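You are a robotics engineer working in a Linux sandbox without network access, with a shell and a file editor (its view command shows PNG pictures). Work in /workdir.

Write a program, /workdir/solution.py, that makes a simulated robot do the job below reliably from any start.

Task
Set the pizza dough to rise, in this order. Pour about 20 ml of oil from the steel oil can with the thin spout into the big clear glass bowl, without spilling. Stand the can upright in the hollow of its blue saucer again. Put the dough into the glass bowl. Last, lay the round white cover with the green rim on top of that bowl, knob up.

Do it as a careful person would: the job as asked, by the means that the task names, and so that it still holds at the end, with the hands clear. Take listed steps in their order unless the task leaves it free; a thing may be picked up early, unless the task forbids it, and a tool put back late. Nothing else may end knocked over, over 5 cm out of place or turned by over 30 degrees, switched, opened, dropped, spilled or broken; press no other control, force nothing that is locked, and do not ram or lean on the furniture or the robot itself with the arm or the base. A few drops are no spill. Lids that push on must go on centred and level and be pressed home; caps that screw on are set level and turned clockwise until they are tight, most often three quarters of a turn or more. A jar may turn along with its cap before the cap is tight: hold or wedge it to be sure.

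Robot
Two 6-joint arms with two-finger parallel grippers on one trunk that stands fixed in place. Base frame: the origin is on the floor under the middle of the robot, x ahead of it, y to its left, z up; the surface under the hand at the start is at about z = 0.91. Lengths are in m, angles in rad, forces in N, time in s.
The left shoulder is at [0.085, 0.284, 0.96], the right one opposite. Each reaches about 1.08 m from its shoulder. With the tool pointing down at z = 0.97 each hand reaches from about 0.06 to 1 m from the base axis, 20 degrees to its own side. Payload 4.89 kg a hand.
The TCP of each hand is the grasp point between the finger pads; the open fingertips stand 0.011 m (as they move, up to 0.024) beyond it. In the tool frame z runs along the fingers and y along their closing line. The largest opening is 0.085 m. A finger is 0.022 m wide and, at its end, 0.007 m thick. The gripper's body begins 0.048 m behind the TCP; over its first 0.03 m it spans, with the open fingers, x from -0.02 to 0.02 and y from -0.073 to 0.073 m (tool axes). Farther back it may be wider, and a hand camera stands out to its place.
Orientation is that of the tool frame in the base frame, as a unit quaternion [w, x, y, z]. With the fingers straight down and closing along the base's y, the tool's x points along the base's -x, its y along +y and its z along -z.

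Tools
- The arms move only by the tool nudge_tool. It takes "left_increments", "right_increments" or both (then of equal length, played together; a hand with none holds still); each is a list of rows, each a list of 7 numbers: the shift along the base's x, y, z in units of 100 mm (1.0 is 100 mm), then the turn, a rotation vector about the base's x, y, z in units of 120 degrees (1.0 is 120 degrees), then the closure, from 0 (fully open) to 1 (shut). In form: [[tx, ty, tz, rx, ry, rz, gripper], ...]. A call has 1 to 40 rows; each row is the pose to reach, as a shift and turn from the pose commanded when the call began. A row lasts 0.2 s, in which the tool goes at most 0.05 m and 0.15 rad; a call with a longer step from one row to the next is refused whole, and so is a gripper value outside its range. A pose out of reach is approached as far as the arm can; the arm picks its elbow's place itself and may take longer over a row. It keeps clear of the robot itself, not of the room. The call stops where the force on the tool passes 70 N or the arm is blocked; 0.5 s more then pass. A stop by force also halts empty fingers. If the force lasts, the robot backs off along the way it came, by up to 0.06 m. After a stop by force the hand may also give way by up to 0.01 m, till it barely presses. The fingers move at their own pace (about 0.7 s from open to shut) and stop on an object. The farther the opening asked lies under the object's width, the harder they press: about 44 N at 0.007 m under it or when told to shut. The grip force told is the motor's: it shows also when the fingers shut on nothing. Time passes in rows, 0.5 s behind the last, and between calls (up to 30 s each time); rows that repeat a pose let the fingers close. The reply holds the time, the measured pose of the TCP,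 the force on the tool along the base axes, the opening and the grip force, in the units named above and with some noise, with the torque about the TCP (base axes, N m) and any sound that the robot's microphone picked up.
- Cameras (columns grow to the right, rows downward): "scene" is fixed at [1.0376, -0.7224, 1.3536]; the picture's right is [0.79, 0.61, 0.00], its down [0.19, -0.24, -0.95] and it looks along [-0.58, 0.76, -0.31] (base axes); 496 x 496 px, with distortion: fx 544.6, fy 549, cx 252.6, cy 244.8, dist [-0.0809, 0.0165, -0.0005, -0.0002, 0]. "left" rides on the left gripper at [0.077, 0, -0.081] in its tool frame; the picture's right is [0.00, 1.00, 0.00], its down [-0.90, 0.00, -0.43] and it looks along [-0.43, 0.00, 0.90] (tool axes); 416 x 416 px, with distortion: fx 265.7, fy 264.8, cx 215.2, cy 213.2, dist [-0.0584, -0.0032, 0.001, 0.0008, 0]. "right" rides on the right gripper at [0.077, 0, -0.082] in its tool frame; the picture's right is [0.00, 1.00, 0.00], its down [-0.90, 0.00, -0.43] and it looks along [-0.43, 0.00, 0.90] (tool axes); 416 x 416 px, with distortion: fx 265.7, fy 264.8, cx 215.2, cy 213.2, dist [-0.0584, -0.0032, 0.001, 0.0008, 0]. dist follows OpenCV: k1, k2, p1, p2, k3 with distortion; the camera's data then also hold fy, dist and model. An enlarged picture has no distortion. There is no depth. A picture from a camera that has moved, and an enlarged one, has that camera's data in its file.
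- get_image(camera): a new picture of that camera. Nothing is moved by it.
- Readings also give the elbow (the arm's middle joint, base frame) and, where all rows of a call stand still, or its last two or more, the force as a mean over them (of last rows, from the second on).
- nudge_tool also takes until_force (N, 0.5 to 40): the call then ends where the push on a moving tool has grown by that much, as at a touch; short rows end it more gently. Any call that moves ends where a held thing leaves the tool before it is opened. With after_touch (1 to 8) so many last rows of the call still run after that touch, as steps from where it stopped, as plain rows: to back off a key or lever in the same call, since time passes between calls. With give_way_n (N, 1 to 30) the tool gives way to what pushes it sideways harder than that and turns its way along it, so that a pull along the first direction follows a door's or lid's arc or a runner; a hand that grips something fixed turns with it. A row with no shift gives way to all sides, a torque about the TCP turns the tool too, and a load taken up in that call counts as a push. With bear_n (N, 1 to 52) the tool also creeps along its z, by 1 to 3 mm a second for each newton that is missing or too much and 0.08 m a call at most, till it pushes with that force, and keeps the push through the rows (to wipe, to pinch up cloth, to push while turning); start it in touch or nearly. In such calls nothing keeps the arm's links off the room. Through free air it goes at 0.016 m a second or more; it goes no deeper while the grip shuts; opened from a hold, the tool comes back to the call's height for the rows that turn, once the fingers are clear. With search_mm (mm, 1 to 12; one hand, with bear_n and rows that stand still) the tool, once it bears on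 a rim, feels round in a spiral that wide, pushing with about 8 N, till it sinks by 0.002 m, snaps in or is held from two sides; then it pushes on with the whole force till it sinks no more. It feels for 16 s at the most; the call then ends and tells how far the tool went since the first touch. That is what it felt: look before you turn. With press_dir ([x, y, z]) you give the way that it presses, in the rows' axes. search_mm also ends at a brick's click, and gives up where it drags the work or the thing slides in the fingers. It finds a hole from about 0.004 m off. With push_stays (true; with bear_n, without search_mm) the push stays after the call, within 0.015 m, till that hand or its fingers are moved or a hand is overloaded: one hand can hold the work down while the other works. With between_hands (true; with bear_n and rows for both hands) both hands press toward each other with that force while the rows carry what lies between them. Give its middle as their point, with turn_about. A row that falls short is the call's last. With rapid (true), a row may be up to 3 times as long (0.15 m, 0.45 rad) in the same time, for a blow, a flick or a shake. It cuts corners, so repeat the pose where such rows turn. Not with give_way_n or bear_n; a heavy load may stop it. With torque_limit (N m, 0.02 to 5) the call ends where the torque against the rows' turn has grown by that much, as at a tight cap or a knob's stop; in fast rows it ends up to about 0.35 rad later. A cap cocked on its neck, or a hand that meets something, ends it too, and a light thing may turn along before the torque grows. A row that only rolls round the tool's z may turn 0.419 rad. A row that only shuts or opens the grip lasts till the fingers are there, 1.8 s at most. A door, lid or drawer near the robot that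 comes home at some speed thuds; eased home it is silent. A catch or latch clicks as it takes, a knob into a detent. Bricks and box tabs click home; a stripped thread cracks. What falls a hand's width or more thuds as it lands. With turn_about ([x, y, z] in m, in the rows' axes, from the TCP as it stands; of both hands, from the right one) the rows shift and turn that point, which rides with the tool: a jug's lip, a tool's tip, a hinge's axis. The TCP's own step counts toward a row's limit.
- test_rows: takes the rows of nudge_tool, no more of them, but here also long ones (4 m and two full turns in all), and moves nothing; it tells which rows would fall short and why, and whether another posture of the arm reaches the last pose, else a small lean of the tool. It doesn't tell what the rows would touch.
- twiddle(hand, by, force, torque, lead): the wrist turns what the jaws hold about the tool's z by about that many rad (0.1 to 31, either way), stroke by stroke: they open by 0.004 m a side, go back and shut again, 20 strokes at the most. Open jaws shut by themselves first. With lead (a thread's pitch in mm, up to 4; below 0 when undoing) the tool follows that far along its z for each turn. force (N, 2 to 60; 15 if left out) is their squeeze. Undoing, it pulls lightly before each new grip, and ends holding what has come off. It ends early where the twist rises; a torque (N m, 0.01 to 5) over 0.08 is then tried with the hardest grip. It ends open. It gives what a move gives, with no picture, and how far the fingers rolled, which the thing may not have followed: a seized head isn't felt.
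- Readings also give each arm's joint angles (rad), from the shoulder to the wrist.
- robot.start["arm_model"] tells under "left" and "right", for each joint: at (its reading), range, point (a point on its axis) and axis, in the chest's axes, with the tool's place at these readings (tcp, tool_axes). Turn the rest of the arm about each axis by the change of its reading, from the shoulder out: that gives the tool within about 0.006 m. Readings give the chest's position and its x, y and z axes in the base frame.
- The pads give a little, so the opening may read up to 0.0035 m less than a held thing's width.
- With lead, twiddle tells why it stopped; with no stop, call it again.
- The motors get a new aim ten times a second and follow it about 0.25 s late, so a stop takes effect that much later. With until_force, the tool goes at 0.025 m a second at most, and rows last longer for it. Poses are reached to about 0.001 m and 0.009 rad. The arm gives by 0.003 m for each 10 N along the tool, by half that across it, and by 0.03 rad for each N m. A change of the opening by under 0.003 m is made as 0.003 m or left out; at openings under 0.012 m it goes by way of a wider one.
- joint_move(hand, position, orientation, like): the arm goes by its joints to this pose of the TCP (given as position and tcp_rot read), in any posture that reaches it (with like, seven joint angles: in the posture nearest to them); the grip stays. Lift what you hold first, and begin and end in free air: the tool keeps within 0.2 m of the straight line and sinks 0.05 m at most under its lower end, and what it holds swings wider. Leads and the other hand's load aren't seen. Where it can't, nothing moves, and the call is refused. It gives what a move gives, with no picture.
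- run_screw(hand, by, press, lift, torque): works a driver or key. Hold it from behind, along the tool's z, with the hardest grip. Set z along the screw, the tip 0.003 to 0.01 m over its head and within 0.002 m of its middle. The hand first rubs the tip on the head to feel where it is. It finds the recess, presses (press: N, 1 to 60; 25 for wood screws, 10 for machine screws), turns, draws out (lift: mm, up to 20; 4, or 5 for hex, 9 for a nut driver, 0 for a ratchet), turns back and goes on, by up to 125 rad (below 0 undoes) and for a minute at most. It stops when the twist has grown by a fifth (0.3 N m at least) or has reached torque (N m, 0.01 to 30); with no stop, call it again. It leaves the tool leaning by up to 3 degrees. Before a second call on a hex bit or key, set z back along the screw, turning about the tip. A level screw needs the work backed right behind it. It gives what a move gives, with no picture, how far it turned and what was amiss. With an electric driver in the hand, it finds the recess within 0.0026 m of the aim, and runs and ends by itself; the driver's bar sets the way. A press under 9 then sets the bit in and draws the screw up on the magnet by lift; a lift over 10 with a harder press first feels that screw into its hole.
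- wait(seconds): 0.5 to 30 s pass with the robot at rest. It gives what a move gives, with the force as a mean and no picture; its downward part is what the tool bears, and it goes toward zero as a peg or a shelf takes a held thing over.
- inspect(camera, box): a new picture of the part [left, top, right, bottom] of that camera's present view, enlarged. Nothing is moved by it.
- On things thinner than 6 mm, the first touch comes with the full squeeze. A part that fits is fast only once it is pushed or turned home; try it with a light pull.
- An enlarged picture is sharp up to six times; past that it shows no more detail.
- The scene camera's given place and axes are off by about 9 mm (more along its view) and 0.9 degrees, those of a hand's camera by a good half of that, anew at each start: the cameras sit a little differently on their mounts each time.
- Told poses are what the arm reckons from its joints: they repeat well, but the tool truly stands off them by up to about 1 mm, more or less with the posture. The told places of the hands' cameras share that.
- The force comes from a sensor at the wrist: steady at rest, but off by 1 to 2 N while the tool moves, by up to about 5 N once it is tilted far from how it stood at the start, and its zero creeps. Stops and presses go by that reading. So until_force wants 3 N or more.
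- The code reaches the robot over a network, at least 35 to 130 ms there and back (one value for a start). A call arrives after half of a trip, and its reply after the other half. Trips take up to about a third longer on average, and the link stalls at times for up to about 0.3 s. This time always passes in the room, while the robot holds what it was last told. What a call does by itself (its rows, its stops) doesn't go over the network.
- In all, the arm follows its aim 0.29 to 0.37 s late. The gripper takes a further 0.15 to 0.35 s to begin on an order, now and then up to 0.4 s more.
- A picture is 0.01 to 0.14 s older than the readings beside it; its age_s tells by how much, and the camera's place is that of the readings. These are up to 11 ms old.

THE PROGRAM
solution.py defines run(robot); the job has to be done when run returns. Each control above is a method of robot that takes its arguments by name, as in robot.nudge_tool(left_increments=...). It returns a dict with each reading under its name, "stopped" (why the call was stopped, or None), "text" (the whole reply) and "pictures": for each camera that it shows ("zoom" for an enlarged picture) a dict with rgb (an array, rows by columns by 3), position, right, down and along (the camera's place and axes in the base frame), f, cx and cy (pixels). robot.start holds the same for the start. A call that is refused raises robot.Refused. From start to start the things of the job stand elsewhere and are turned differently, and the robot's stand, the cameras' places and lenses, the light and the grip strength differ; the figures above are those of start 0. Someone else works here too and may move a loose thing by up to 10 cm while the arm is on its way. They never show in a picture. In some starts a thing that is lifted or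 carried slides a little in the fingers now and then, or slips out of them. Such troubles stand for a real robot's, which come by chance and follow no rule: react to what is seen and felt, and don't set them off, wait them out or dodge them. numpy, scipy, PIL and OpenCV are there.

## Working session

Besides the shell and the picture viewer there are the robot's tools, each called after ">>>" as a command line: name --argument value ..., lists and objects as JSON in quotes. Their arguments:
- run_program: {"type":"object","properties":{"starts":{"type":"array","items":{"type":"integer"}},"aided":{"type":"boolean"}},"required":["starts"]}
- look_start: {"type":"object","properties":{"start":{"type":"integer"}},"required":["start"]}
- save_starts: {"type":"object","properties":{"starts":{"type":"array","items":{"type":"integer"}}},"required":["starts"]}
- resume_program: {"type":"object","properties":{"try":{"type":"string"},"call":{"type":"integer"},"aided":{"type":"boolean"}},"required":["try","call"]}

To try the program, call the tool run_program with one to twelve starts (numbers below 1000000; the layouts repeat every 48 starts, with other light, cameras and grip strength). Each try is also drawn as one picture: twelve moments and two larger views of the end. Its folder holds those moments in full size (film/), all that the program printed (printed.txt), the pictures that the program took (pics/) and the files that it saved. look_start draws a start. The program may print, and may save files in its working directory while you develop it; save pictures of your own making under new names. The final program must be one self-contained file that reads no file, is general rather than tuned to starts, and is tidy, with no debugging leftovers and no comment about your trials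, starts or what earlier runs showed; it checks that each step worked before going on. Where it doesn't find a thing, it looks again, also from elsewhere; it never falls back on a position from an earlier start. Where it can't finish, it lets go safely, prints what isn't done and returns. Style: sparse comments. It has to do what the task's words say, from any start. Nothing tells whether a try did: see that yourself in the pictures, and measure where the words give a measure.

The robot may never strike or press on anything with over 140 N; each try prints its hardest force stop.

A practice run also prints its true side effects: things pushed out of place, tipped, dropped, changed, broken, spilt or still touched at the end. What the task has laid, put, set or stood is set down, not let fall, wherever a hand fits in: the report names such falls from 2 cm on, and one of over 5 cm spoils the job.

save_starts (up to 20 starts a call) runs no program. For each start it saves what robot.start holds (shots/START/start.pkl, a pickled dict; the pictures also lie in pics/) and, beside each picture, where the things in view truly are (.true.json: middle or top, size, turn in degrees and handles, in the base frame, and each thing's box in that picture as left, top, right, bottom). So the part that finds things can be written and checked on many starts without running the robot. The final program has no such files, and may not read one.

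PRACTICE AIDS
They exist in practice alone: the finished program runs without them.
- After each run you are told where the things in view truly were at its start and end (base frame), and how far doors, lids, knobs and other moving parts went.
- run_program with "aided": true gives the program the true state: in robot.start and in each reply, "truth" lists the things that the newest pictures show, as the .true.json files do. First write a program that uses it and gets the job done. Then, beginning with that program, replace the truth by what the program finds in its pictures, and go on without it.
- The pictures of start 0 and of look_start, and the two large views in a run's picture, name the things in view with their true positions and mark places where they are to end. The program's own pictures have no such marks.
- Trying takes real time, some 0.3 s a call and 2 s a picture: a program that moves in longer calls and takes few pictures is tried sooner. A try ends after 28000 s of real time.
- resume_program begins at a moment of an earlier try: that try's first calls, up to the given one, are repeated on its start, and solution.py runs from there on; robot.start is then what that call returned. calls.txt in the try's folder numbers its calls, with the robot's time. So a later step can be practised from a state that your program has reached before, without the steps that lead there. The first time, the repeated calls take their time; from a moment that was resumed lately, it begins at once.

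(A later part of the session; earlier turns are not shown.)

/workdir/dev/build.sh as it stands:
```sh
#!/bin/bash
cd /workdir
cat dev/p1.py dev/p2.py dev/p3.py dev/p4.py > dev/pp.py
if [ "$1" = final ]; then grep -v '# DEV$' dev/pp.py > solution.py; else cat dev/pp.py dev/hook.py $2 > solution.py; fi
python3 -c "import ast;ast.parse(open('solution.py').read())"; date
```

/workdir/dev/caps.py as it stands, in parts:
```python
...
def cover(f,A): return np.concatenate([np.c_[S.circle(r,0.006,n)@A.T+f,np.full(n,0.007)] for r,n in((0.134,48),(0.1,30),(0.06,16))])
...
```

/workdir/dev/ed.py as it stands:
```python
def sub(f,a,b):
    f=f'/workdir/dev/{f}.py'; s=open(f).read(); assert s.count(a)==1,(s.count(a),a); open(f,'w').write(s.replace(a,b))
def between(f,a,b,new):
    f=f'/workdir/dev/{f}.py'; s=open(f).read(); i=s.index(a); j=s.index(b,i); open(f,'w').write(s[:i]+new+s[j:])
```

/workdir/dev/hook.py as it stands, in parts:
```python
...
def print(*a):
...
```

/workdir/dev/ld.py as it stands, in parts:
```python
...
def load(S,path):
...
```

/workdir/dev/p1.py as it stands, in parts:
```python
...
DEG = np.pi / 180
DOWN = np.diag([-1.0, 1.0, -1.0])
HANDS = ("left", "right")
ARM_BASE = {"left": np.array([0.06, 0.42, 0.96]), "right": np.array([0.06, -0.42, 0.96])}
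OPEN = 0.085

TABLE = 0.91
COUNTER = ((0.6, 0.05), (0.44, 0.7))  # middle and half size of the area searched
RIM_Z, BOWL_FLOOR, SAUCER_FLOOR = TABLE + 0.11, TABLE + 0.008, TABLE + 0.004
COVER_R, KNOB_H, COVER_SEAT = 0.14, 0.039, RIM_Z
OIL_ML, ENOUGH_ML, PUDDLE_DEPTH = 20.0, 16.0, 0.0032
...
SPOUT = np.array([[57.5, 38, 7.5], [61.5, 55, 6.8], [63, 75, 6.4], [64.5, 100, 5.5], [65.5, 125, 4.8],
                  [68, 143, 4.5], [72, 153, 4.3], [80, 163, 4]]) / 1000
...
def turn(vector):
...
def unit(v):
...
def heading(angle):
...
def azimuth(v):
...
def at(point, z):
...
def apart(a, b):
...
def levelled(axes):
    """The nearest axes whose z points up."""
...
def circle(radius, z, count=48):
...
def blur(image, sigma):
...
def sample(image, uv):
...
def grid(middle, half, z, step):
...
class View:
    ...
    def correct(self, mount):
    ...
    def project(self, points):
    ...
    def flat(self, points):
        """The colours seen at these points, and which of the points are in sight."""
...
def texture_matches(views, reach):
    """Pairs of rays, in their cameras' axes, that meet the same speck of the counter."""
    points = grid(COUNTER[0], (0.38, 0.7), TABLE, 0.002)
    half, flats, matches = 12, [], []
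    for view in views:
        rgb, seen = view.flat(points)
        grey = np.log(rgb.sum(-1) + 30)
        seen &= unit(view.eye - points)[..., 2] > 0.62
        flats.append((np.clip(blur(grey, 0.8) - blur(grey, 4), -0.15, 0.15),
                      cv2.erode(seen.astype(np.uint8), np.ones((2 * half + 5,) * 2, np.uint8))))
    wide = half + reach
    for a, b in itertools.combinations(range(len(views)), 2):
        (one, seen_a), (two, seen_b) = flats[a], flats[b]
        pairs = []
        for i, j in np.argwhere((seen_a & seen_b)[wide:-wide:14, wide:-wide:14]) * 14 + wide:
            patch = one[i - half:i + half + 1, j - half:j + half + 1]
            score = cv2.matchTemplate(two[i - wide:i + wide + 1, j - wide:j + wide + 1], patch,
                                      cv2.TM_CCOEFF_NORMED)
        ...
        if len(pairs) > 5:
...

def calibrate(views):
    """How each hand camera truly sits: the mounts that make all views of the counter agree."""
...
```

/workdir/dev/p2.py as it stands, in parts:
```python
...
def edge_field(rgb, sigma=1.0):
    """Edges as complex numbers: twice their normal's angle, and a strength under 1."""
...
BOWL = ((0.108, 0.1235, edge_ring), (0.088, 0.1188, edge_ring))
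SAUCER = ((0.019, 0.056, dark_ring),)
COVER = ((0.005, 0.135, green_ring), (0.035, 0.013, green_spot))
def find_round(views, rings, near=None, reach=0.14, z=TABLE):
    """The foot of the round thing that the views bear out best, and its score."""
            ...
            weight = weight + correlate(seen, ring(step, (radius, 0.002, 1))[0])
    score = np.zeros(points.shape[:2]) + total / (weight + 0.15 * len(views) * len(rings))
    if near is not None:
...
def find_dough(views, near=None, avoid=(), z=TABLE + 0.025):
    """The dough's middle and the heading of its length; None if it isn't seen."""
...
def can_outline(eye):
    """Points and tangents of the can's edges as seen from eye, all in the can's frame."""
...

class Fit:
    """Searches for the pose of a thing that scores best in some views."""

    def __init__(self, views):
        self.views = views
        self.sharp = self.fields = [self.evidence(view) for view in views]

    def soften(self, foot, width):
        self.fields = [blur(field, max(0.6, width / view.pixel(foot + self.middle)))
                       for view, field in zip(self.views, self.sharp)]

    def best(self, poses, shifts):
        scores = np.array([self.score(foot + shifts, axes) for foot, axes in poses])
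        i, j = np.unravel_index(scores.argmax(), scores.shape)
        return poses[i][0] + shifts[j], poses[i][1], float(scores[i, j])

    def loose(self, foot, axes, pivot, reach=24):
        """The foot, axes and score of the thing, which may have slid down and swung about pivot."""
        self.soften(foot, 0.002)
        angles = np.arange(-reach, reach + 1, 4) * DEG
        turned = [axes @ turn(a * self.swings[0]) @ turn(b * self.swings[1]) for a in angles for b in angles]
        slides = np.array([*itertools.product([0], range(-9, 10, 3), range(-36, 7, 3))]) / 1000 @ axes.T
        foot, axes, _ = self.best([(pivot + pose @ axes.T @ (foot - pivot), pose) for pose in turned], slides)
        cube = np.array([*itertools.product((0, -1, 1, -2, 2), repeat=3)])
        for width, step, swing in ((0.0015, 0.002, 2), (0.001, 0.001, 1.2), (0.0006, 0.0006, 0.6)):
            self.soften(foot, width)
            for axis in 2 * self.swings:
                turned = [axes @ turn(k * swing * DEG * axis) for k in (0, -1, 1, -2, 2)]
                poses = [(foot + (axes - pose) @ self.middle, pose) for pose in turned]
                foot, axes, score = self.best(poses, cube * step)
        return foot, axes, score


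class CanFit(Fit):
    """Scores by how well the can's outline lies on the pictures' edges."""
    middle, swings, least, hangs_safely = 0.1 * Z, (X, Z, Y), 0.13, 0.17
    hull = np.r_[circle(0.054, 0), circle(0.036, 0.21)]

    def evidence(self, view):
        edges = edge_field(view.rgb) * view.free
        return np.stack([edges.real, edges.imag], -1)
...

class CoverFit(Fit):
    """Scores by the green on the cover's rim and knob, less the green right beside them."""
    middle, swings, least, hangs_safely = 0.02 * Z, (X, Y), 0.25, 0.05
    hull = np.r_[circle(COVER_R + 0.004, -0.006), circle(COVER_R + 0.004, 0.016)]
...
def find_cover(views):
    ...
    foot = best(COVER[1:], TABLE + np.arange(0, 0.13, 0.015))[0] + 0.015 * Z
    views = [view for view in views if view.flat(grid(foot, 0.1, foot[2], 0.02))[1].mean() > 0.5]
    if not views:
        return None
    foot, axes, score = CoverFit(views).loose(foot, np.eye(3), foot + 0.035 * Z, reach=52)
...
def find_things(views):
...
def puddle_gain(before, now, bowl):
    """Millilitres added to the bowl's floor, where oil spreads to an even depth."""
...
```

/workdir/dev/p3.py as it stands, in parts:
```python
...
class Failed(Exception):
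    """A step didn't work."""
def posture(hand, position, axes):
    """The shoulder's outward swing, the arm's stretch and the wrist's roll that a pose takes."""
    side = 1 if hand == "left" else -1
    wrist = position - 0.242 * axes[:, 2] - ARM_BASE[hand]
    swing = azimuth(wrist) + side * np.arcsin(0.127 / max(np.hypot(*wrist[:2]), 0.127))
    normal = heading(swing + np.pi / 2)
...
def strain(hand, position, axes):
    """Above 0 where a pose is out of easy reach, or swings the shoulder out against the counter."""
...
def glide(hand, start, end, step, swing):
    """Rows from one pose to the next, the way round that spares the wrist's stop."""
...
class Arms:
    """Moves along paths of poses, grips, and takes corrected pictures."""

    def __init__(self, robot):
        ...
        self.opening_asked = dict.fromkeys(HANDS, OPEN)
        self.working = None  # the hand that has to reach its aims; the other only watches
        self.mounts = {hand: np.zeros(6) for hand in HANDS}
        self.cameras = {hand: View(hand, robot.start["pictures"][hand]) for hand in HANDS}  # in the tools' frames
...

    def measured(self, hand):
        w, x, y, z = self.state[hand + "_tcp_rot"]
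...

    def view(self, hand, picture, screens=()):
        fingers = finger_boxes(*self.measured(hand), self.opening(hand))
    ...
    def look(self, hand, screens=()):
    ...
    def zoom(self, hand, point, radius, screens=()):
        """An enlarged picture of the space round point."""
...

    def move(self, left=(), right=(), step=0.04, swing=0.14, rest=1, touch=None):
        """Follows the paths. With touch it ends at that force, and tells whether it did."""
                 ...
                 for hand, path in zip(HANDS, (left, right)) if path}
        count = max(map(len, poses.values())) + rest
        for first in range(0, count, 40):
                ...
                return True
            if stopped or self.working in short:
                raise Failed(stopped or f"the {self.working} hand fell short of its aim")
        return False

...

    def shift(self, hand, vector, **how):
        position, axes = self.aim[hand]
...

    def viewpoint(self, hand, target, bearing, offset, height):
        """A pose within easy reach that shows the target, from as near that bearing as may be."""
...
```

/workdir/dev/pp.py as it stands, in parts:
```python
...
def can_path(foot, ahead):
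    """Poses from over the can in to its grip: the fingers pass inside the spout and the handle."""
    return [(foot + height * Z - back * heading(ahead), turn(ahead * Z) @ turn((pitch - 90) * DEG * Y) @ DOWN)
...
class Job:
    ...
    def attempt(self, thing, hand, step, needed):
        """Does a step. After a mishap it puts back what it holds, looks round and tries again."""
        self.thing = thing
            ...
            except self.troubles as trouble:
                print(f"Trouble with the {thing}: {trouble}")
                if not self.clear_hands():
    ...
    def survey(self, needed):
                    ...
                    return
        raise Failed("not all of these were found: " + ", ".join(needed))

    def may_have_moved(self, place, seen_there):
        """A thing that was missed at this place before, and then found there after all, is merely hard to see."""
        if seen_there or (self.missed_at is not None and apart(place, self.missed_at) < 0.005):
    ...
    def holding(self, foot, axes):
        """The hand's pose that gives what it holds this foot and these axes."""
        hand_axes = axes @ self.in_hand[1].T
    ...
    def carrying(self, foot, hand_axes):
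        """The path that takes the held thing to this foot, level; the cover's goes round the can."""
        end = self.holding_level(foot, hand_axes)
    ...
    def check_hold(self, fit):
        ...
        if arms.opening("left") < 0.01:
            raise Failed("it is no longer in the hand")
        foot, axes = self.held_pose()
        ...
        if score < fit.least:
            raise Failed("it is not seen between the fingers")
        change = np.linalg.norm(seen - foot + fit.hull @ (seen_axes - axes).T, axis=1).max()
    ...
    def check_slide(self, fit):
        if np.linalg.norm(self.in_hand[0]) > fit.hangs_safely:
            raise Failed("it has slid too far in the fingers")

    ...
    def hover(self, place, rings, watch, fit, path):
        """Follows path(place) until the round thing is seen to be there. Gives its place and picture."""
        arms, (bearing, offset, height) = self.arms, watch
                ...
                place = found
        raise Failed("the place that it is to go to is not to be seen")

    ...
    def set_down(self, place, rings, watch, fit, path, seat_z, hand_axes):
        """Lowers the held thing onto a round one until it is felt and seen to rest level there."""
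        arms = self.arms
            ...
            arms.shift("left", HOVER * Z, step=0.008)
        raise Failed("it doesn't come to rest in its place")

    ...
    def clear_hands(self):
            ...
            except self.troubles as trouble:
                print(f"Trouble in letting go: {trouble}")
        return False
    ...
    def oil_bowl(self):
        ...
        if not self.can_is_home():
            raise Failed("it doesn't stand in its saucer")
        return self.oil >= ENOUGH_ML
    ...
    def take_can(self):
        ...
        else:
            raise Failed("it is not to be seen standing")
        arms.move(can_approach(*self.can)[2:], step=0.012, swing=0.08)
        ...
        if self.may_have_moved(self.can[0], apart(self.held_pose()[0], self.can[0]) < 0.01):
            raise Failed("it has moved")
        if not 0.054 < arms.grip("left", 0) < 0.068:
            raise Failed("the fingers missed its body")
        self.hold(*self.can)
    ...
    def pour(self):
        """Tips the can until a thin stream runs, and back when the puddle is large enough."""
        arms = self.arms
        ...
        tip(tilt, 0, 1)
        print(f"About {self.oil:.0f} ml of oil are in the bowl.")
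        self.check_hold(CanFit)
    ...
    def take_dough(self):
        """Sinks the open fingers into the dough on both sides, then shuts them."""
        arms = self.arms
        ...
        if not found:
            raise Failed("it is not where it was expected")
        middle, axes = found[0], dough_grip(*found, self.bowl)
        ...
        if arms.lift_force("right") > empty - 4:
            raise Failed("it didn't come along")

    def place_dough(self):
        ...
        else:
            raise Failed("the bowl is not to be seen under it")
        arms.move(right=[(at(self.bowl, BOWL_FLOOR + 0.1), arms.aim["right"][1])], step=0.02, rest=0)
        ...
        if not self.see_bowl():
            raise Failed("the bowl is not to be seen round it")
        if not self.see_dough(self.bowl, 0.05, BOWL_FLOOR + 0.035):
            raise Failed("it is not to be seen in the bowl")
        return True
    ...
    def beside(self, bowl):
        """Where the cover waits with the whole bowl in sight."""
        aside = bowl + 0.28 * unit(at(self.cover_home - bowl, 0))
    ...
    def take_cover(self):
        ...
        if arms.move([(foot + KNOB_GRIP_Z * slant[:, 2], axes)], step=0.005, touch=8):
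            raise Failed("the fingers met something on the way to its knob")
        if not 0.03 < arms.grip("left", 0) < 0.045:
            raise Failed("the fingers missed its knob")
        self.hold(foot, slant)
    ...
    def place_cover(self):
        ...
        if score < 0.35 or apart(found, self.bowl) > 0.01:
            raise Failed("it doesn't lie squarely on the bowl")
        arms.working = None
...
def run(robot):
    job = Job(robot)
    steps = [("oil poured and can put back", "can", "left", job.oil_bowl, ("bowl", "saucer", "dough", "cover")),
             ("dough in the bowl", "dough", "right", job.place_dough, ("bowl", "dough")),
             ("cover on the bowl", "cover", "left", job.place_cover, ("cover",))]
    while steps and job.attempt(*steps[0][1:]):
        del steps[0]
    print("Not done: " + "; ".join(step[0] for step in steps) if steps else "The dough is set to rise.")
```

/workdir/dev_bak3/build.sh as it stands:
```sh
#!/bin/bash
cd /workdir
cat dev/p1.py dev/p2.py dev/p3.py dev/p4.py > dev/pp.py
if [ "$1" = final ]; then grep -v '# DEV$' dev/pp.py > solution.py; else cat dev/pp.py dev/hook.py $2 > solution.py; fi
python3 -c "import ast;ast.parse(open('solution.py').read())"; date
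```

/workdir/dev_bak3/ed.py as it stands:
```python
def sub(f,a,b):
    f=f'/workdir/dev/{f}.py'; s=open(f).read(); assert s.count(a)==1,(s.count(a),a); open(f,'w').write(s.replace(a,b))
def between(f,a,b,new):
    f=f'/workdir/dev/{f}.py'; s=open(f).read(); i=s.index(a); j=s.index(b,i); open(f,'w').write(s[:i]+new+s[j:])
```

```bash
cd /workdir/dev; python3 - <<'E'
from ed import *
# ---- p1
sub('p1','''ARM_BASE = {"left": np.array([0.06, 0.42, 0.96]), "right": np.array([0.06, -0.42, 0.96])}
''','''SIDE = {"left": 1, "right": -1}
ARM_BASE = {hand: np.array([0.06, 0.42 * SIDE[hand], 0.96]) for hand in HANDS}
''')
sub('p1','COUNTER = ((0.6, 0.05), (0.44, 0.7))','COUNTER = ((0.65, 0.0), (0.5, 0.78))')
sub('p1','points = grid(COUNTER[0], (0.38, 0.7), TABLE, 0.002)','points = grid(COUNTER[0], (0.42, 0.74), TABLE, 0.002)')
# ---- p2
sub('p2','0.15 * len(views) * len(rings)','0.15 * min(len(views), 6) * len(rings)')
between('p2','class Fit:','class CoverFit','''class Fit:
    """Searches for the pose of a thing that scores best in some views."""

    def __init__(self, views):
        self.views = views
        self.sharp = self.fields = [self.evidence(view) for view in views]

    def soften(self, foot, width):
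        self.fields = []
        for view, field in zip(self.views, self.sharp):
            pixel = view.pixel(foot + self.middle)
            self.fields.append(blur(field, max(0.6, width / pixel)) - self.surround * blur(field, 0.006 / pixel))

    def best(self, poses, shifts):
        scores = np.array([self.score(foot + shifts, axes) for foot, axes in poses])
        i, j = np.unravel_index(scores.argmax(), scores.shape)
        return poses[i][0] + shifts[j], poses[i][1], float(scores[i, j])

    def refined(self, foot, axes):
        cube = np.array([*itertools.product((0, -1, 1, -2, 2), repeat=3)])
        for width, step, swing in ((0.0015, 0.002, 2), (0.001, 0.001, 1.2), (0.0006, 0.0006, 0.6)):
            self.soften(foot, width)
            for axis in 2 * self.swings:
                turned = [axes @ turn(k * swing * DEG * axis) for k in (0, -1, 1, -2, 2)]
                poses = [(foot + (axes - pose) @ self.middle, pose) for pose in turned]
                foot, axes, score = self.best(poses, cube * step)
        return foot, axes, score

    def loose(self, foot, axes, pivot, reach=24):
        """The foot, axes and score of the thing, which may have slid down and swung about pivot."""
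        self.soften(foot, 0.002)
        angles = np.arange(-reach, reach + 1, 4) * DEG
        turned = [axes @ turn(a * self.swings[0]) @ turn(b * self.swings[1]) for a in angles for b in angles]
        slides = np.array([*itertools.product([0], range(-9, 10, 3), range(-36, 7, 3))]) / 1000 @ axes.T
        moved = self.best([(pivot + pose @ axes.T @ (foot - pivot), pose) for pose in turned], slides)
        return max(self.refined(foot, axes), self.refined(*moved[:2]), key=lambda found: found[2])


class CanFit(Fit):
    """Scores by how well the can's outline lies on the pictures' edges."""
    middle, swings, surround, least, hangs_safely = 0.1 * Z, (X, Z, Y), 0.7, 0.17, 0.17
    hull = np.r_[circle(0.054, 0), circle(0.036, 0.21)]

    def evidence(self, view):
        edges = edge_field(view.rgb) * view.free
        return np.stack([edges.real, edges.imag], -1)

    def score(self, feet, axes):
        total = 0
        for view, field in zip(self.views, self.fields):
            points, tangents, seen = can_outline((view.eye - feet.mean(0)) @ axes)
            points, tangents = points[seen] @ axes.T + feet[:, None], tangents[seen] @ axes.T
            uv = view.project(points)
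            along = unit(view.project(points + 0.001 * tangents) - uv)
            normal = (along[..., 0] - 1j * along[..., 1]) ** 2
            found, in_sight = sample(field, uv), sample(view.free, uv).sum(1)
            total = total + (found[..., 0] * normal.real + found[..., 1] * normal.imag).sum(1) / (in_sight + 20)
        return total / len(self.views)

    def standing(self, foot, yaw=0.0, yaw_reach=np.pi, far=False):
        """The foot, axes and score of the upright can near this foot, or up to 0.12 m from it."""
        axes = turn(yaw * Z)
        stages = (0.003, 0.12, 0.005, 15), (0.0015, 0.012, 0.002, 4), (0.0006, 0.0024, 0.0006, 1)
        for width, reach, step, swing in stages[0 if far else 1:]:
            self.soften(foot, width)
            span = yaw_reach if swing > 1 else 5 * DEG
            poses = [(foot, turn(change * Z) @ axes) for change in np.arange(-span, span + 1e-6, swing * DEG)]
            foot, axes, score = self.best(poses, grid((0, 0), reach, 0, step).reshape(-1, 3))
        return foot, axes, score

    def leaning(self, foot, yaw):
        """The same for a can that rests aslant on the saucer's side."""
        self.soften(foot, 0.002)
        leans = grid((0, 0), 12 * DEG, 0, 4 * DEG).reshape(-1, 3)
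        poses = [(foot + 0.03 * np.linalg.norm(lean) * Z, turn(lean) @ turn((yaw + change * DEG) * Z))
                 for lean in leans for change in (-12, 0, 12)]
        return self.refined(*self.best(poses, grid((0, 0), 0.03, 0, 0.003).reshape(-1, 3))[:2])


''')
sub('p2','middle, swings, least, hangs_safely = 0.02 * Z, (X, Y), 0.25, 0.05','middle, swings, surround, least, hangs_safely = 0.02 * Z, (X, Y), 0, 0.25, 0.05')
sub('p2','''    views = [view for view in views if view.flat(grid(foot, 0.1, foot[2], 0.02))[1].mean() > 0.5]
''','''    views = [view for view in views
             if unit(view.eye - foot)[2] > 0.55 and view.flat(grid(foot, 0.1, foot[2], 0.02))[1].mean() > 0.5]
''')
# ---- p3
sub('p3','''    side = 1 if hand == "left" else -1
    wrist = position - 0.242 * axes[:, 2] - ARM_BASE[hand]
''','''    side, wrist = SIDE[hand], position - 0.242 * axes[:, 2] - ARM_BASE[hand]
''')
sub('p3','''    """Moves along paths of poses, grips, and takes corrected pictures."""
''','''    """One hand works while the other watches. Moves them, grips, and takes corrected pictures."""
''')
sub('p3','''        self.working = None  # the hand that has to reach its aims; the other only watches
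''','''        self.hand, self.other = HANDS
''')
between('p3','    def measured(self, hand):','    def view(self','''    def use(self, hand):
        self.hand, self.other = HANDS[::SIDE[hand]]

    @property
    def pose(self):
        return self.aim[self.hand]

    def measured(self, hand):
        w, x, y, z = self.state[hand + "_tcp_rot"]
        return np.array(self.state[hand + "_position"]), Rotation.from_quat([x, y, z, w]).as_matrix()

    def opening(self, hand):
        return self.state[hand + "_grip_width"]

    def lift_force(self):
        return self.state.get(self.hand + "_mean force", self.state[self.hand + "_ft_force"])[2]

''')
between('p3','    def move(self','        count = max(map','''    def move(self, path, other=None, step=0.04, swing=0.14, rest=1, touch=None, exact=True):
        """The working hand follows the path, the other goes to its pose. Tells whether touch ended it."""
        paths = {self.hand: path, self.other: [other]} if other else {self.hand: path}
        poses = {hand: [pose for start, end in zip([self.aim[hand], *path], path)
                        for pose in glide(hand, start, end, step, swing)] for hand, path in paths.items()}
''')
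sub('p3','''            if stopped or self.working in short:
                raise Failed(stopped or f"the {self.working} hand fell short of its aim")
''','''            if stopped or (exact and self.hand in short):
                raise Failed(stopped or f"the {self.hand} hand fell short of its aim")
''')
between('p3','    def shift(self','    def viewpoint','''    def shift(self, vector, **how):
        return self.move([(self.pose[0] + vector, self.pose[1])], **how)

    def grip(self, opening):
        self.opening_asked[self.hand] = opening
        self.move([self.pose])
        return self.opening(self.hand)

''')
open('p3.py','a').write('''
    def watching(self, target, bearing, offset, height):
        """The other hand's viewpoint; the bearing is in degrees from straight ahead toward its side."""
        return self.viewpoint(self.other, target, SIDE[self.other] * bearing * DEG, offset, height)
''')
E
cat > p4.py <<'E'


# ---------------------------------------------------------------- grips and paths

def overhead(x, y, yaw):
    return np.array([x, y, TABLE + 0.39]), turn(yaw * DEG * Z) @ DOWN


SURVEY = [(overhead(0.48, 0.26, 75), overhead(0.48, -0.12, -75)),
          (overhead(0.64, 0.38, -85), overhead(0.62, -0.20, 85)),
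          (overhead(0.72, 0.36, 0), overhead(0.72, -0.36, 0)),
          (overhead(0.62, 0.18, 0), overhead(0.62, -0.18, 0)),
          (overhead(0.44, 0.34, 30), overhead(0.42, -0.10, 0))]
CAN_GRIP_Z, CAN_OPENING, CAN_LIFT = 0.115, 0.079, 0.165
KNOB_GRIP_Z, CAN_ROOM, HOVER = KNOB_H - 0.002, COVER_R + 0.13, 0.038
HELD_DOUGH = np.r_[circle(0.09, 0.03) * [1, 0.65, 1], circle(0.05, 0.085)]  # its hull in the tool's frame

# From where the free hand's camera watches: bearing, distance and height.
WATCH_CAN = 100, 0.33, 0.42
WATCH_OIL = 130, 0.2, 0.42
WATCH_DOUGH = 80, 0.33, 0.46
WATCH_COVER = 90, 0.38, 0.36


def can_path(foot, ahead):
    """Poses from over the can in to its grip: the fingers pass inside the spout and the handle."""
    return [(foot + height * Z - back * heading(ahead), turn(ahead * Z) @ turn((pitch - 90) * DEG * Y) @ DOWN)
            for back, height, pitch in ((0.11, 0.29, 78), (0.095, 0.2, 58), (0.072, 0.14, 45),
                                        (0.032, 0.12, 30), (0.003, CAN_GRIP_Z, 30))]


def can_approach(hand, foot, axes, bowl):
    """The path to the can, a little askew: that draws the low wrist inward, as far as the bowl leaves room."""
    def effort(path):
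        return max(strain(hand, *pose) + max(0, 0.165 - apart(pose[0] + pose[1] @ [0.085, 0, -0.1], bowl))
                   for pose in path[1:])

    square = azimuth(axes[:, 1] * np.sign(axes[:, 1] @ (foot - ARM_BASE[hand])))
    path = min((can_path(foot, square + SIDE[hand] * skew * DEG) for skew in (6, 9, 12, 3)), key=effort)
    lean = axes @ levelled(axes).T
    return [(foot + lean @ (position - foot), lean @ hand_axes) for position, hand_axes in path]


def dough_grip(hand, middle, length, bowl):
    """The hand's axes: closing across the dough, if it can with its camera away from the bowl."""
    yaw = length if heading(length) @ (bowl - middle) > 0 else length + np.pi
    return min((turn(angle * Z) @ DOWN for angle in (yaw, yaw + np.pi)),
               key=lambda axes: round(strain(hand, middle, axes), 3))


def dough_carry(hand, bowl, height):
    """The hand over the bowl, its camera to its own side, leaning as far as the reach needs."""
    out = azimuth(bowl - ARM_BASE[hand])
    upright = turn((out - SIDE[hand] * 80 * DEG) * Z) @ DOWN
    leaning = (turn(lean * DEG * heading(out - np.pi / 2)) @ upright for lean in range(0, 46, 5))
    return min(((at(bowl, height), axes) for axes in leaning), key=lambda pose: strain(hand, *pose))


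def knob_grip(hand, foot, slant, standby, bowl):
    """The hand's axes at the cover and over the bowl: the same lean, camera upward."""
    def axes(yaw, lean):
        return turn(SIDE[hand] * yaw * DEG * Z) @ turn(lean * DEG * Y) @ DOWN

    def effort(lean, first, last):
        taking = slant @ axes(first, lean)
        return (sum(strain(hand, foot + height * slant[:, 2], taking) for height in (0.04, 0.2))
                + max(0, taking[2, 2] + 0.55) + strain(hand, standby + KNOB_H * Z, axes(first, lean))
                + strain(hand, at(bowl, RIM_Z + 0.14), axes(last, lean))
                + 1e-5 * (5 * abs(lean - 20) + 2 * abs(first + 75) + abs(last + 135)))
    lean, first, last = min(itertools.product(range(10, 56, 5), range(-180, -29, 15), range(-195, -104, 15)),
                            key=lambda choice: effort(*choice))
    return slant @ axes(first, lean), axes(last, lean)


def clear_of(point, obstacle, distance):
    away = at(point - obstacle, 0)
    return point + unit(away) * max(0, distance - np.linalg.norm(away))


# ---------------------------------------------------------------- the job

class Job:
    """Each thing is taken by the hand on its side of the bowl, while the other hand's camera watches."""

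    def __init__(self, robot):
        self.arms = Arms(robot)
        self.troubles = Failed, robot.Refused
        self.bowl = self.saucer = self.can = self.dough = self.cover = None
        self.cover_home = None
        self.thing = None  # what is being handled
        self.home = None  # while that is held: its own place and the hand's axes there
        self.in_hand = None  # its foot and axes in the working hand's frame
        self.missed_at = None  # where a thing last seemed to have gone from
        self.oil, self.pours_left = 0.0, 4

    def attempt(self, thing, step, needed):
        """Does a step. After a mishap it puts back what it holds, looks round and tries again."""
        self.thing = thing
        for count in range(10):
            try:
                if count or self.bowl is None:
                    self.survey(needed)
                return step()
            except self.troubles as trouble:
                print(f"Trouble with the {thing}: {trouble}")
                if not self.clear_hands():
                    break
        return False

    def survey(self, needed):
        arms = self.arms
        arms.use("left")
        views = [arms.look(hand) for hand in HANDS]
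        for left, right in SURVEY:
            arms.move([left], right, rest=2, exact=False)
            views += [arms.look(hand) for hand in HANDS]
            if len(views) < 6:
                continue
            mounts, agreeing = calibrate(views)
            if agreeing > 200:
                arms.mounts, seen = mounts, find_things(views)
                if all(name in seen for name in needed):
                    vars(self).update(seen)
                    return
        raise Failed("not all of these were found: " + ", ".join(needed))

    def use_hand_near(self, place):
        self.arms.use("left" if place[1] > self.bowl[1] else "right")

    def may_have_moved(self, place, seen_there):
        """A thing that was missed at this place before, and then found there after all, is merely hard to see."""
        if seen_there or (self.missed_at is not None and apart(place, self.missed_at) < 0.005):
            return False
        self.missed_at = place
        return True

    # ---- holding, carrying and letting go

    def hold(self, foot, thing_axes):
        position, axes = self.arms.measured(self.arms.hand)
        self.in_hand = (foot - position) @ axes, axes.T @ thing_axes

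    def held_pose(self):
        position, axes = self.arms.measured(self.arms.hand)
        return position + axes @ self.in_hand[0], axes @ self.in_hand[1]

    def held_screen(self, fit):
        foot, axes = self.held_pose()
        return [foot + fit.hull @ axes.T]

    def holding(self, foot, axes):
        """The hand's pose that gives what it holds this foot and these axes."""
        hand_axes = axes @ self.in_hand[1].T
        return foot - hand_axes @ self.in_hand[0], hand_axes

    def holding_level(self, foot, hand_axes):
        return self.holding(foot, levelled(hand_axes @ self.in_hand[1]))

    def carrying(self, foot, hand_axes):
        """The path that takes the held thing to this foot, level; the cover's goes round the can."""
        end = self.holding_level(foot, hand_axes)
        if self.thing != "cover":
            return [end]
        path, (can, can_axes) = glide(self.arms.hand, self.arms.pose, end, 0.05, 0.33), self.can
        for part, room in ((can, CAN_ROOM), (can + SPOUT[-1, 0] * can_axes[:, 0], CAN_ROOM - SPOUT[-1, 0])):
            path = [(clear_of(position, part, min(room, apart(end[0], part))), axes) for position, axes in path]
        return path

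    def check_hold(self, fit):
        """Measures anew how the thing sits in the hand."""
        arms = self.arms
        if arms.opening(arms.hand) < 0.01:
            raise Failed("it is no longer in the hand")
        foot, axes = self.held_pose()
        views = [arms.look(arms.hand)]
        if apart(foot, arms.aim[arms.other][0]) < 0.37:
            views.append(arms.zoom(arms.other, foot + axes @ fit.middle, 0.165))
        seen, seen_axes, score = fit(views).loose(foot, axes, arms.measured(arms.hand)[0])
        if score < fit.least:
            raise Failed("it is not seen between the fingers")
        change = np.linalg.norm(seen - foot + fit.hull @ (seen_axes - axes).T, axis=1).max()
        share = 0.5 if change < 0.009 else 1  # a small change is largely the fit's own scatter
        swing = Rotation.from_matrix(seen_axes @ axes.T).as_rotvec()
        self.hold(foot + share * (seen - foot), turn(share * swing) @ axes)

    def check_slide(self, fit):
        if np.linalg.norm(self.in_hand[0]) > fit.hangs_safely:
            raise Failed("it has slid too far in the fingers")

    def close_up(self, place, rings, fit):
        level, radius, _ = rings[0]
        return self.arms.zoom(self.arms.other, place + level * Z, radius + 0.04, self.held_screen(fit))

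    def hover(self, place, rings, watch, fit, path):
        """Follows path(place) until the round thing is seen to be there. Gives its place and picture."""
        arms, (bearing, offset, height) = self.arms, watch
        changes = [0, -25, 25, -50]
        for _ in range(7):
            arms.move(path(place), arms.watching(place, bearing + changes[0], offset, height),
                      step=0.03, swing=0.12, rest=2)
            rough, _ = find_round([arms.look(arms.other, self.held_screen(fit))], rings, place)
            view = self.close_up(rough, rings, fit)
            found, score = find_round([view], rings, rough, 0.02)
            if score < 0.2:
                changes = changes[1:] + changes[:1]
            elif apart(found, place) < 0.007:
                self.check_hold(fit)
                return place, view
            else:
                place = found
        raise Failed("the place that it is to go to is not to be seen")

    def still_there(self, place, rings, fit, before):
        now = self.close_up(place, rings, fit)
        before.screens = now.screens
        before.correct(self.arms.mounts[before.camera])
        was, clear = find_round([before], rings, place, 0.008)
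        return find_round([now], rings, was, 0.003)[1] > 0.85 * clear

    def set_down(self, place, rings, watch, fit, path, seat_z, hand_axes):
        """Lowers the held thing onto a round one until it is felt and seen to rest level there."""
        arms = self.arms
        for _ in range(4):
            place, before = self.hover(place, rings, watch, fit, path)
            self.check_slide(fit)
            seat = at(place, seat_z)
            arms.move(self.carrying(seat + HOVER * Z, hand_axes), step=0.018, swing=0.07)
            if self.may_have_moved(place, self.still_there(place, rings, fit, before)):
                continue
            self.check_hold(fit)
            arms.move([self.holding_level(seat + height * Z, hand_axes) for height in (0.028, 0.015)],
                      step=0.008, swing=0.05)
            touched = arms.shift(-0.03 * Z, step=0.0015, touch=4)
            self.check_hold(fit)
            foot, axes = self.held_pose()
            if touched and np.linalg.norm(foot - seat) < 0.009 and axes[2, 2] > np.cos(6 * DEG):
                self.let_go()
                return place
            arms.shift(HOVER * Z, step=0.008)
        raise Failed("it doesn't come to rest in its place")

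    def let_go(self):
        arms, (position, axes), self.home = self.arms, self.arms.pose, None
        if self.thing == "can" and axes[2, 2] > -0.8:
            arms.grip(CAN_OPENING)
            path = can_path(position - CAN_GRIP_Z * Z, azimuth(axes[:, 2]))
            arms.move([(position - 0.03 * axes[:, 2], axes), path[2]], step=0.012, swing=0.08, rest=0)
            arms.move(path[1::-1], step=0.03, rest=2, exact=False)
        else:
            arms.grip(max(0.065, arms.opening_asked[arms.hand]))
            arms.shift(0.05 * Z, step=0.012, rest=0, exact=False)
            arms.opening_asked[arms.hand] = OPEN
            arms.move([(at(position, max(position[2] + 0.05, RIM_Z + 0.14)), axes)], rest=2, exact=False)

    def put_back(self):
        arms, (home, axes), foot = self.arms, self.home, self.held_pose()[0]
        if apart(foot, home) > 0.06:
            arms.shift(max(0, RIM_Z + HOVER - foot[2]) * Z, step=0.02, rest=0)
            arms.move(self.carrying(at(home, RIM_Z + HOVER), axes), step=0.02, swing=0.1)
        arms.move([self.holding_level(home + 0.025 * Z, axes)], step=0.015, swing=0.1)
        arms.shift(-0.06 * Z, step=0.003, touch=5)

    def clear_hands(self):
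        for _ in range(3):
            try:
                if self.home and self.arms.grip(0) > 0.007:
                    self.put_back()
                self.let_go()
                return True
            except self.troubles as trouble:
                print(f"Trouble in letting go: {trouble}")
        return False

    # ---- oil

    def oil_bowl(self):
        self.use_hand_near(self.saucer)
        if not self.pours_left:
            self.watch_can(0)
            if self.can_is_home():
                return self.oil >= ENOUGH_ML
        self.take_can()
        while self.pours_left and self.oil < ENOUGH_ML:
            self.pour()
        self.pours_left = 0
        hand_axes = self.home[1]
        self.saucer = self.set_down(self.saucer, SAUCER, WATCH_CAN, CanFit,
                                    lambda saucer: [self.holding_level(saucer + CAN_LIFT * Z, hand_axes)],
                                    SAUCER_FLOOR, hand_axes)
        if not self.can_is_home():
            raise Failed("it doesn't stand in its saucer")
        return self.oil >= ENOUGH_ML

    def watch_can(self, change):
        arms = self.arms
        foot = at(self.can[0] if self.can else self.saucer, SAUCER_FLOOR)
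        bearing = azimuth(ARM_BASE[arms.hand] - foot) + change * DEG
        arms.opening_asked[arms.hand] = CAN_OPENING
        arms.move([arms.viewpoint(arms.hand, foot + 0.09 * Z, bearing, 0.19, 0.3)],
                  arms.watching(foot, *WATCH_CAN), rest=2, exact=False)
        return foot

    def see_can(self, near):
        fit = CanFit([self.arms.look(self.arms.hand)])
        return any(self.note_can(*fit.standing(near, far=far)) for far in (False, True))

    def see_can_leaning(self, near):
        arms = self.arms
        fit = CanFit([arms.look(arms.hand), arms.zoom(arms.other, near + CanFit.middle, 0.165)])
        return self.note_can(*fit.leaning(near, azimuth(self.can[1][:, 0])))

    def note_can(self, foot, axes, score, least=0.25):
        if score > least:
            self.can = foot, axes
        return score > least

    def can_is_home(self):
        return self.see_can(at(self.saucer, SAUCER_FLOOR)) and apart(self.can[0], self.saucer) < 0.008

    def near_can(self):
        """Finds the can and brings the open hand close to it."""
        arms = self.arms
        for change in (0, 0, 30, -30):
            aimed = self.watch_can(change)
            upright = self.see_can(aimed)
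            if not (upright or (self.can and self.see_can_leaning(aimed))) or apart(self.can[0], aimed) > 0.04:
                continue
            (foot, axes), path = self.can, can_approach(arms.hand, *self.can, self.bowl)
            arms.move(path[:3], step=0.03, rest=2)
            fit = CanFit([arms.look(arms.hand)])
            if not upright or self.note_can(*fit.standing(foot, azimuth(axes[:, 0]), 24 * DEG), least=0.21):
                return
            arms.move(path[1::-1], step=0.03, rest=0)
        raise Failed("it is not to be seen standing")

    def take_can(self):
        arms = self.arms
        self.near_can()
        arms.move(can_approach(arms.hand, *self.can, self.bowl)[2:], step=0.012, swing=0.08)
        self.hold(*self.can)
        self.check_hold(CanFit)
        if self.may_have_moved(self.can[0], apart(self.held_pose()[0], self.can[0]) < 0.01):
            raise Failed("it has moved")
        if not 0.054 < arms.grip(0) < 0.068:
            raise Failed("the fingers missed its body")
        self.hold(*self.can)
        self.home = at(self.saucer, SAUCER_FLOOR), arms.pose[1]
        arms.shift(0.03 * Z, step=0.008, rest=0)
        arms.move([self.holding_level(self.can[0] + CAN_LIFT * Z, arms.pose[1])], step=0.02)
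        self.check_hold(CanFit)

    def pour_pose(self, bowl, spout, tilt):
        cos, sin = np.cos(tilt * DEG), np.sin(tilt * DEG)
        tip = at(bowl, RIM_Z + 0.025 + max(0.19 * cos - 0.028 * sin, 0.125 * cos - 0.01 * sin, 0.015))
        axes = turn(spout * Z) @ turn(tilt * DEG * Y)
        return self.holding(tip - 0.03 * heading(spout) - axes @ (SPOUT[-1, :2] @ [X, Z]), axes)

    def spout_heading(self, bowl):
        hand = self.arms.hand
        square = azimuth(bowl - ARM_BASE[hand]) + 90 * DEG * np.sign(self.in_hand[1][1, 0])
        return min((square + SIDE[hand] * change * DEG for change in (10, 25, -5, 40, -20)),
                   key=lambda spout: max(strain(hand, *self.pour_pose(bowl, spout, tilt)) for tilt in (0, 45, 90)))

    def pour(self):
        """Tips the can until a thin stream runs, and back when the puddle is large enough."""
        arms = self.arms
        self.bowl, _ = self.hover(self.bowl, BOWL, WATCH_OIL, CanFit,
                                  lambda bowl: [self.pour_pose(bowl, self.spout_heading(bowl), 0)])
        bowl, spout, earlier = self.bowl, self.spout_heading(self.bowl), self.oil

        def tip(start, end, rest):
            tilts = np.linspace(start, end, int(abs(end - start) / 7) + 2)[1:]
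            arms.move([self.pour_pose(bowl, spout, tilt) for tilt in tilts], rest=rest)
            return end

        def bowl_view():
            return arms.zoom(arms.other, at(bowl, BOWL_FLOOR), 0.11)

        self.pours_left -= 1
        tilt = tip(0, 15, 1)
        before, history, flow = bowl_view(), [], 0.0
        for _ in range(80):
            view = bowl_view()
            if find_round([view], BOWL, bowl, 0.008)[1] < 0.21:
                break
            reading, clock = earlier + puddle_gain(before, view, bowl), arms.state["clock"]
            pooled = reading < self.oil - 6  # once the puddle spreads into a pool, it can't be gauged
            self.oil = max(self.oil, reading)
            history = history[-3:] + [(clock, self.oil)]
            flow = min((self.oil - history[0][1]) / max(clock - history[0][0], 0.5), 3.2)
            print("POUR", tilt, round(self.oil, 1), round(flow, 2))  # DEV
            if self.oil + 1.8 * flow >= OIL_ML or pooled or (tilt >= 95 and flow < 0.05):
                self.pours_left = 0
                break
            more = 5 if self.oil < earlier + 1 else 1.5 if flow < 0.8 else 0
            tilt = tip(tilt, min(tilt + more, 95), 0)
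        self.oil += 1.2 * flow  # what runs on while the can is tipped back
        tilt = tip(tilt, max(tilt - 25, 0), 8)
        print("FINAL", self.oil, earlier + puddle_gain(before, bowl_view(), bowl))  # DEV
        tip(tilt, 0, 1)
        print(f"About {self.oil:.0f} ml of oil are in the bowl.")
        self.check_hold(CanFit)

    # ---- dough

    def see_dough(self, near, slack, z=TABLE + 0.025):
        found = find_dough([self.arms.look(self.arms.hand)], near, [(self.cover[0], COVER_R + 0.01)], z)
        return found if found and apart(found[0], near) < slack else None

    def see_bowl(self):
        position, axes = self.arms.measured(self.arms.hand)
        screens = [position + HELD_DOUGH @ axes.T] if self.home else []
        found, score = find_round([self.arms.look(hand, screens) for hand in HANDS], BOWL, self.bowl)
        if score > 0.17:
            self.bowl = found
        return score > 0.17

    def take_dough(self):
        """Sinks the open fingers into the dough on both sides, then shuts them."""
        arms = self.arms
        arms.move([(at(self.dough[0], TABLE + 0.2), dough_grip(arms.hand, *self.dough, self.bowl))],
                  arms.watching(self.bowl, *WATCH_DOUGH), rest=2)
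        found = self.see_dough(self.dough[0], 0.12)
        if not found:
            raise Failed("it is not where it was expected")
        middle, axes = found[0], dough_grip(arms.hand, *found, self.bowl)
        arms.move([(at(middle, TABLE + 0.17), axes)], step=0.03, rest=2)
        empty = arms.lift_force()
        for height, step in ((0.08, 0.03), (0.052, 0.007)):
            arms.move([(at(middle, TABLE + height), axes)], step=step)
            if self.may_have_moved(middle, self.see_dough(middle, 0.015)):
                raise Failed("it has moved")
        arms.move([(at(middle, TABLE + 0.02), axes)], step=0.006)
        arms.grip(0)
        self.home = at(middle, TABLE), axes
        self.hold(at(middle, TABLE - 0.035), np.eye(3))  # it hangs lower than it lay
        arms.shift(0.025 * Z, step=0.004)
        arms.shift(0.06 * Z, step=0.01, rest=2)
        print("DOUGH", arms.opening(arms.hand), arms.lift_force() - empty)  # DEV
        if arms.lift_force() > empty - 4:
            raise Failed("it didn't come along")

    def place_dough(self):
        arms = self.arms
        if apart(self.dough[0], self.bowl) < 0.06:
            return True
        self.use_hand_near(self.dough[0])
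        self.take_dough()
        carry = RIM_Z + 0.135
        arms.shift((carry - arms.pose[0][2]) * Z, step=0.03, rest=0)
        for _ in range(4):
            arms.move([dough_carry(arms.hand, self.bowl, carry)], step=0.03, rest=2)
            aimed = self.bowl
            if self.see_bowl() and apart(self.bowl, aimed) < 0.015:
                break
        else:
            raise Failed("the bowl is not to be seen under it")
        arms.move([(at(self.bowl, BOWL_FLOOR + 0.1), arms.pose[1])], step=0.02, rest=0)
        arms.shift(-0.06 * Z, step=0.004, touch=7)
        self.let_go()
        arms.move([arms.viewpoint(arms.hand, self.bowl, SIDE[arms.hand] * 100 * DEG, 0.1, 0.4)], rest=2, exact=False)
        if not self.see_bowl():
            raise Failed("the bowl is not to be seen round it")
        if not self.see_dough(self.bowl, 0.05, BOWL_FLOOR + 0.035):
            raise Failed("it is not to be seen in the bowl")
        return True

    # ---- cover

    def beside(self, bowl):
        """Where the cover waits with the whole bowl in sight."""
        aside = bowl + 0.28 * unit(at(self.cover_home - bowl, 0))
        return clear_of(at(aside, COVER_SEAT + HOVER), self.can[0], CAN_ROOM)

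    def take_cover(self):
        arms, (foot, slant) = self.arms, self.cover
        axes, last_axes = knob_grip(arms.hand, foot, slant, self.beside(self.bowl), self.bowl)
        arms.opening_asked[arms.hand] = OPEN
        near = foot + 0.1 * slant[:, 2]
        arms.move([(at(near, TABLE + 0.28), axes), (near, axes)], arms.watching(self.bowl, *WATCH_COVER), rest=2)
        seen, _, score = CoverFit([arms.look(arms.hand)]).loose(foot, slant, foot, reach=0)
        if score < 0.4 or np.linalg.norm(seen - foot) > 0.012:
            raise Failed("it is not where it was expected")
        foot = at(seen, foot[2])
        arms.move([(foot + 0.07 * slant[:, 2], axes)], step=0.015, rest=0)
        if arms.move([(foot + KNOB_GRIP_Z * slant[:, 2], axes)], step=0.005, touch=8):
            raise Failed("the fingers met something on the way to its knob")
        if not 0.03 < arms.grip(0) < 0.045:
            raise Failed("the fingers missed its knob")
        self.hold(foot, slant)
        self.home = self.cover_home, self.holding_level(foot, axes)[1]
        position, forward = arms.pose[0], max(0, 0.35 - foot[0]) * X  # away from the shoulder
        arms.move([(position + 0.01 * Z, axes), (position + HOVER * Z + forward, axes)], step=0.012)
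        self.check_hold(CoverFit)
        self.check_slide(CoverFit)
        arms.move([self.holding_level(at(self.held_pose()[0], COVER_SEAT + HOVER), axes)], step=0.025, rest=0)
        return last_axes

    def place_cover(self):
        if self.cover_home is None or self.cover[0][2] < TABLE + 0.005:
            self.cover_home = at(self.cover[0], TABLE)
        self.use_hand_near(self.cover_home)
        arms, hand_axes = self.arms, self.take_cover()
        self.bowl = self.set_down(self.bowl, BOWL, WATCH_COVER, CoverFit,
                                  lambda bowl: self.carrying(self.beside(bowl), self.home[1]), COVER_SEAT, hand_axes)
        found, score = find_round([arms.look(arms.hand)], COVER, self.bowl, z=COVER_SEAT)
        if score < 0.35 or apart(found, self.bowl) > 0.01:
            raise Failed("it doesn't lie squarely on the bowl")
        arms.shift(0.06 * Z, exact=False)
        return True


def run(robot):
    job = Job(robot)
    steps = [("oil poured and can put back", "can", job.oil_bowl, ("bowl", "saucer", "dough", "cover")),
             ("dough in the bowl", "dough", job.place_dough, ("bowl", "dough")),
             ("cover on the bowl", "cover", job.place_cover, ("cover",))]
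    while steps and job.attempt(*steps[0][1:]):
        del steps[0]
    print("Not done: " + "; ".join(step[0] for step in steps) if steps else "The dough is set to rise.")
E
./build.sh
cat > lay.py <<'E'
import pickle,glob,json,numpy as np
LAY={}
for f in sorted(glob.glob('/workdir/runs/01[1468]_*/log.pkl')):
    n=int(f.split('start')[1].split('/')[0])%48
    if n in LAY: continue
    T={}
    for _,_,o in pickle.load(open(f,'rb'))[:9]: T.update({t['name']:t for t in o.get('truth',[])})
    LAY[n]=[tuple(T[k]['centre'][:2]) for k in('oil can lid','glass mixing bowl','round bowl cover')]+[1]
LAY.update({20:[(.665,.228),(.494,-.082),(.375,.294),1],21:[(.715,.278),(.811,.011),(.423,.188),1],22:[(.715,.328),(.659,.043),(.403,.613),1],23:[(.715,.278),(.571,-.009),(.438,.32),1],
25:[(.635,-.178),(.558,.067),(.95,-.382),-1],26:[(.665,.328),(.35,.037),(.364,.391),1],28:[(.665,.228),(.766,-.023),(.359,.498),1],31:[(.635,-.178),(.761,.11),(.837,-.43),-1]})
json.dump(LAY,open('/workdir/dev/lay.json','w'))
for n in sorted(LAY):
    c,b,v,s=LAY[n]; print(n,c,s,'bowl',np.round(s*(np.array(b)-c),2),'cover',np.round(s*(np.array(v)-c),2))
E
python3 lay.py
```

```text
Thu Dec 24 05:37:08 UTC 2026
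0 (0.665, 0.278) 1 bowl [-0.08 -0.25] cover [-0.28  0.14]
1 (0.715, 0.228) 1 bowl [-0.14 -0.31] cover [-0.3   0.05]
2 (0.665, 0.278) 1 bowl [-0.23 -0.3 ] cover [-0.28  0.17]
3 (0.665, 0.278) 1 bowl [ 0.07 -0.28] cover [-0.31  0.2 ]
4 (0.615, 0.228) 1 bowl [ 0.09 -0.28] cover [-0.31  0.13]
5 (0.665, 0.328) 1 bowl [ 0.06 -0.24] cover [-0.3   0.17]
6 (0.615, 0.278) 1 bowl [-0.14 -0.28] cover [-0.28  0.11]
8 (0.665, 0.228) 1 bowl [-0.03 -0.29] cover [-0.27  0.13]
9 (0.665, 0.278) 1 bowl [ 0.05 -0.25] cover [-0.29 -0.16]
10 (0.715, 0.278) 1 bowl [-0.17 -0.25] cover [-0.28  0.24]
11 (0.615, 0.228) 1 bowl [-0.23 -0.3 ] cover [-0.3  0.2]
12 (0.615, 0.278) 1 bowl [ 0.12 -0.3 ] cover [-0.29 -0.09]
13 (0.715, 0.228) 1 bowl [-0.23 -0.3 ] cover [-0.28  0.15]
14 (0.665, 0.328) 1 bowl [-0.06 -0.31] cover [-0.29  0.17]
15 (0.665, 0.278) 1 bowl [ 0.04 -0.31] cover [-0.32 -0.05]
16 (0.665, 0.278) 1 bowl [-0.24 -0.28] cover [-0.32  0.11]
17 (0.665, 0.278) 1 bowl [-0.29 -0.28] cover [-0.27  0.17]
18 (0.615, 0.278) 1 bowl [-0.17 -0.28] cover [-0.29  0.06]
19 (0.615, 0.278) 1 bowl [-0.19 -0.26] cover [-0.27  0.13]
20 (0.665, 0.228) 1 bowl [-0.17 -0.31] cover [-0.29  0.07]
21 (0.715, 0.278) 1 bowl [ 0.1  -0.27] cover [-0.29 -0.09]
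22 (0.715, 0.328) 1 bowl [-0.06 -0.29] cover [-0.31  0.28]
23 (0.715, 0.278) 1 bowl [-0.14 -0.29] cover [-0.28  0.04]
24 (0.615, 0.228) 1 bowl [ 0.04 -0.25] cover [-0.31 -0.11]
25 (0.635, -0.178) -1 bowl [ 0.08 -0.24] cover [-0.31  0.2 ]
26 (0.665, 0.328) 1 bowl [-0.32 -0.29] cover [-0.3   0.06]
27 (0.715, 0.278) 1 bowl [ 0.01 -0.3 ] cover [-0.28  0.09]
28 (0.665, 0.228) 1 bowl [ 0.1  -0.25] cover [-0.31  0.27]
29 (0.665, 0.278) 1 bowl [-0.12 -0.26] cover [-0.31  0.21]
30 (0.665, 0.278) 1 bowl [-0.3  -0.36] cover [-0.28  0.05]
31 (0.635, -0.178) -1 bowl [-0.13 -0.29] cover [-0.2   0.25]
```

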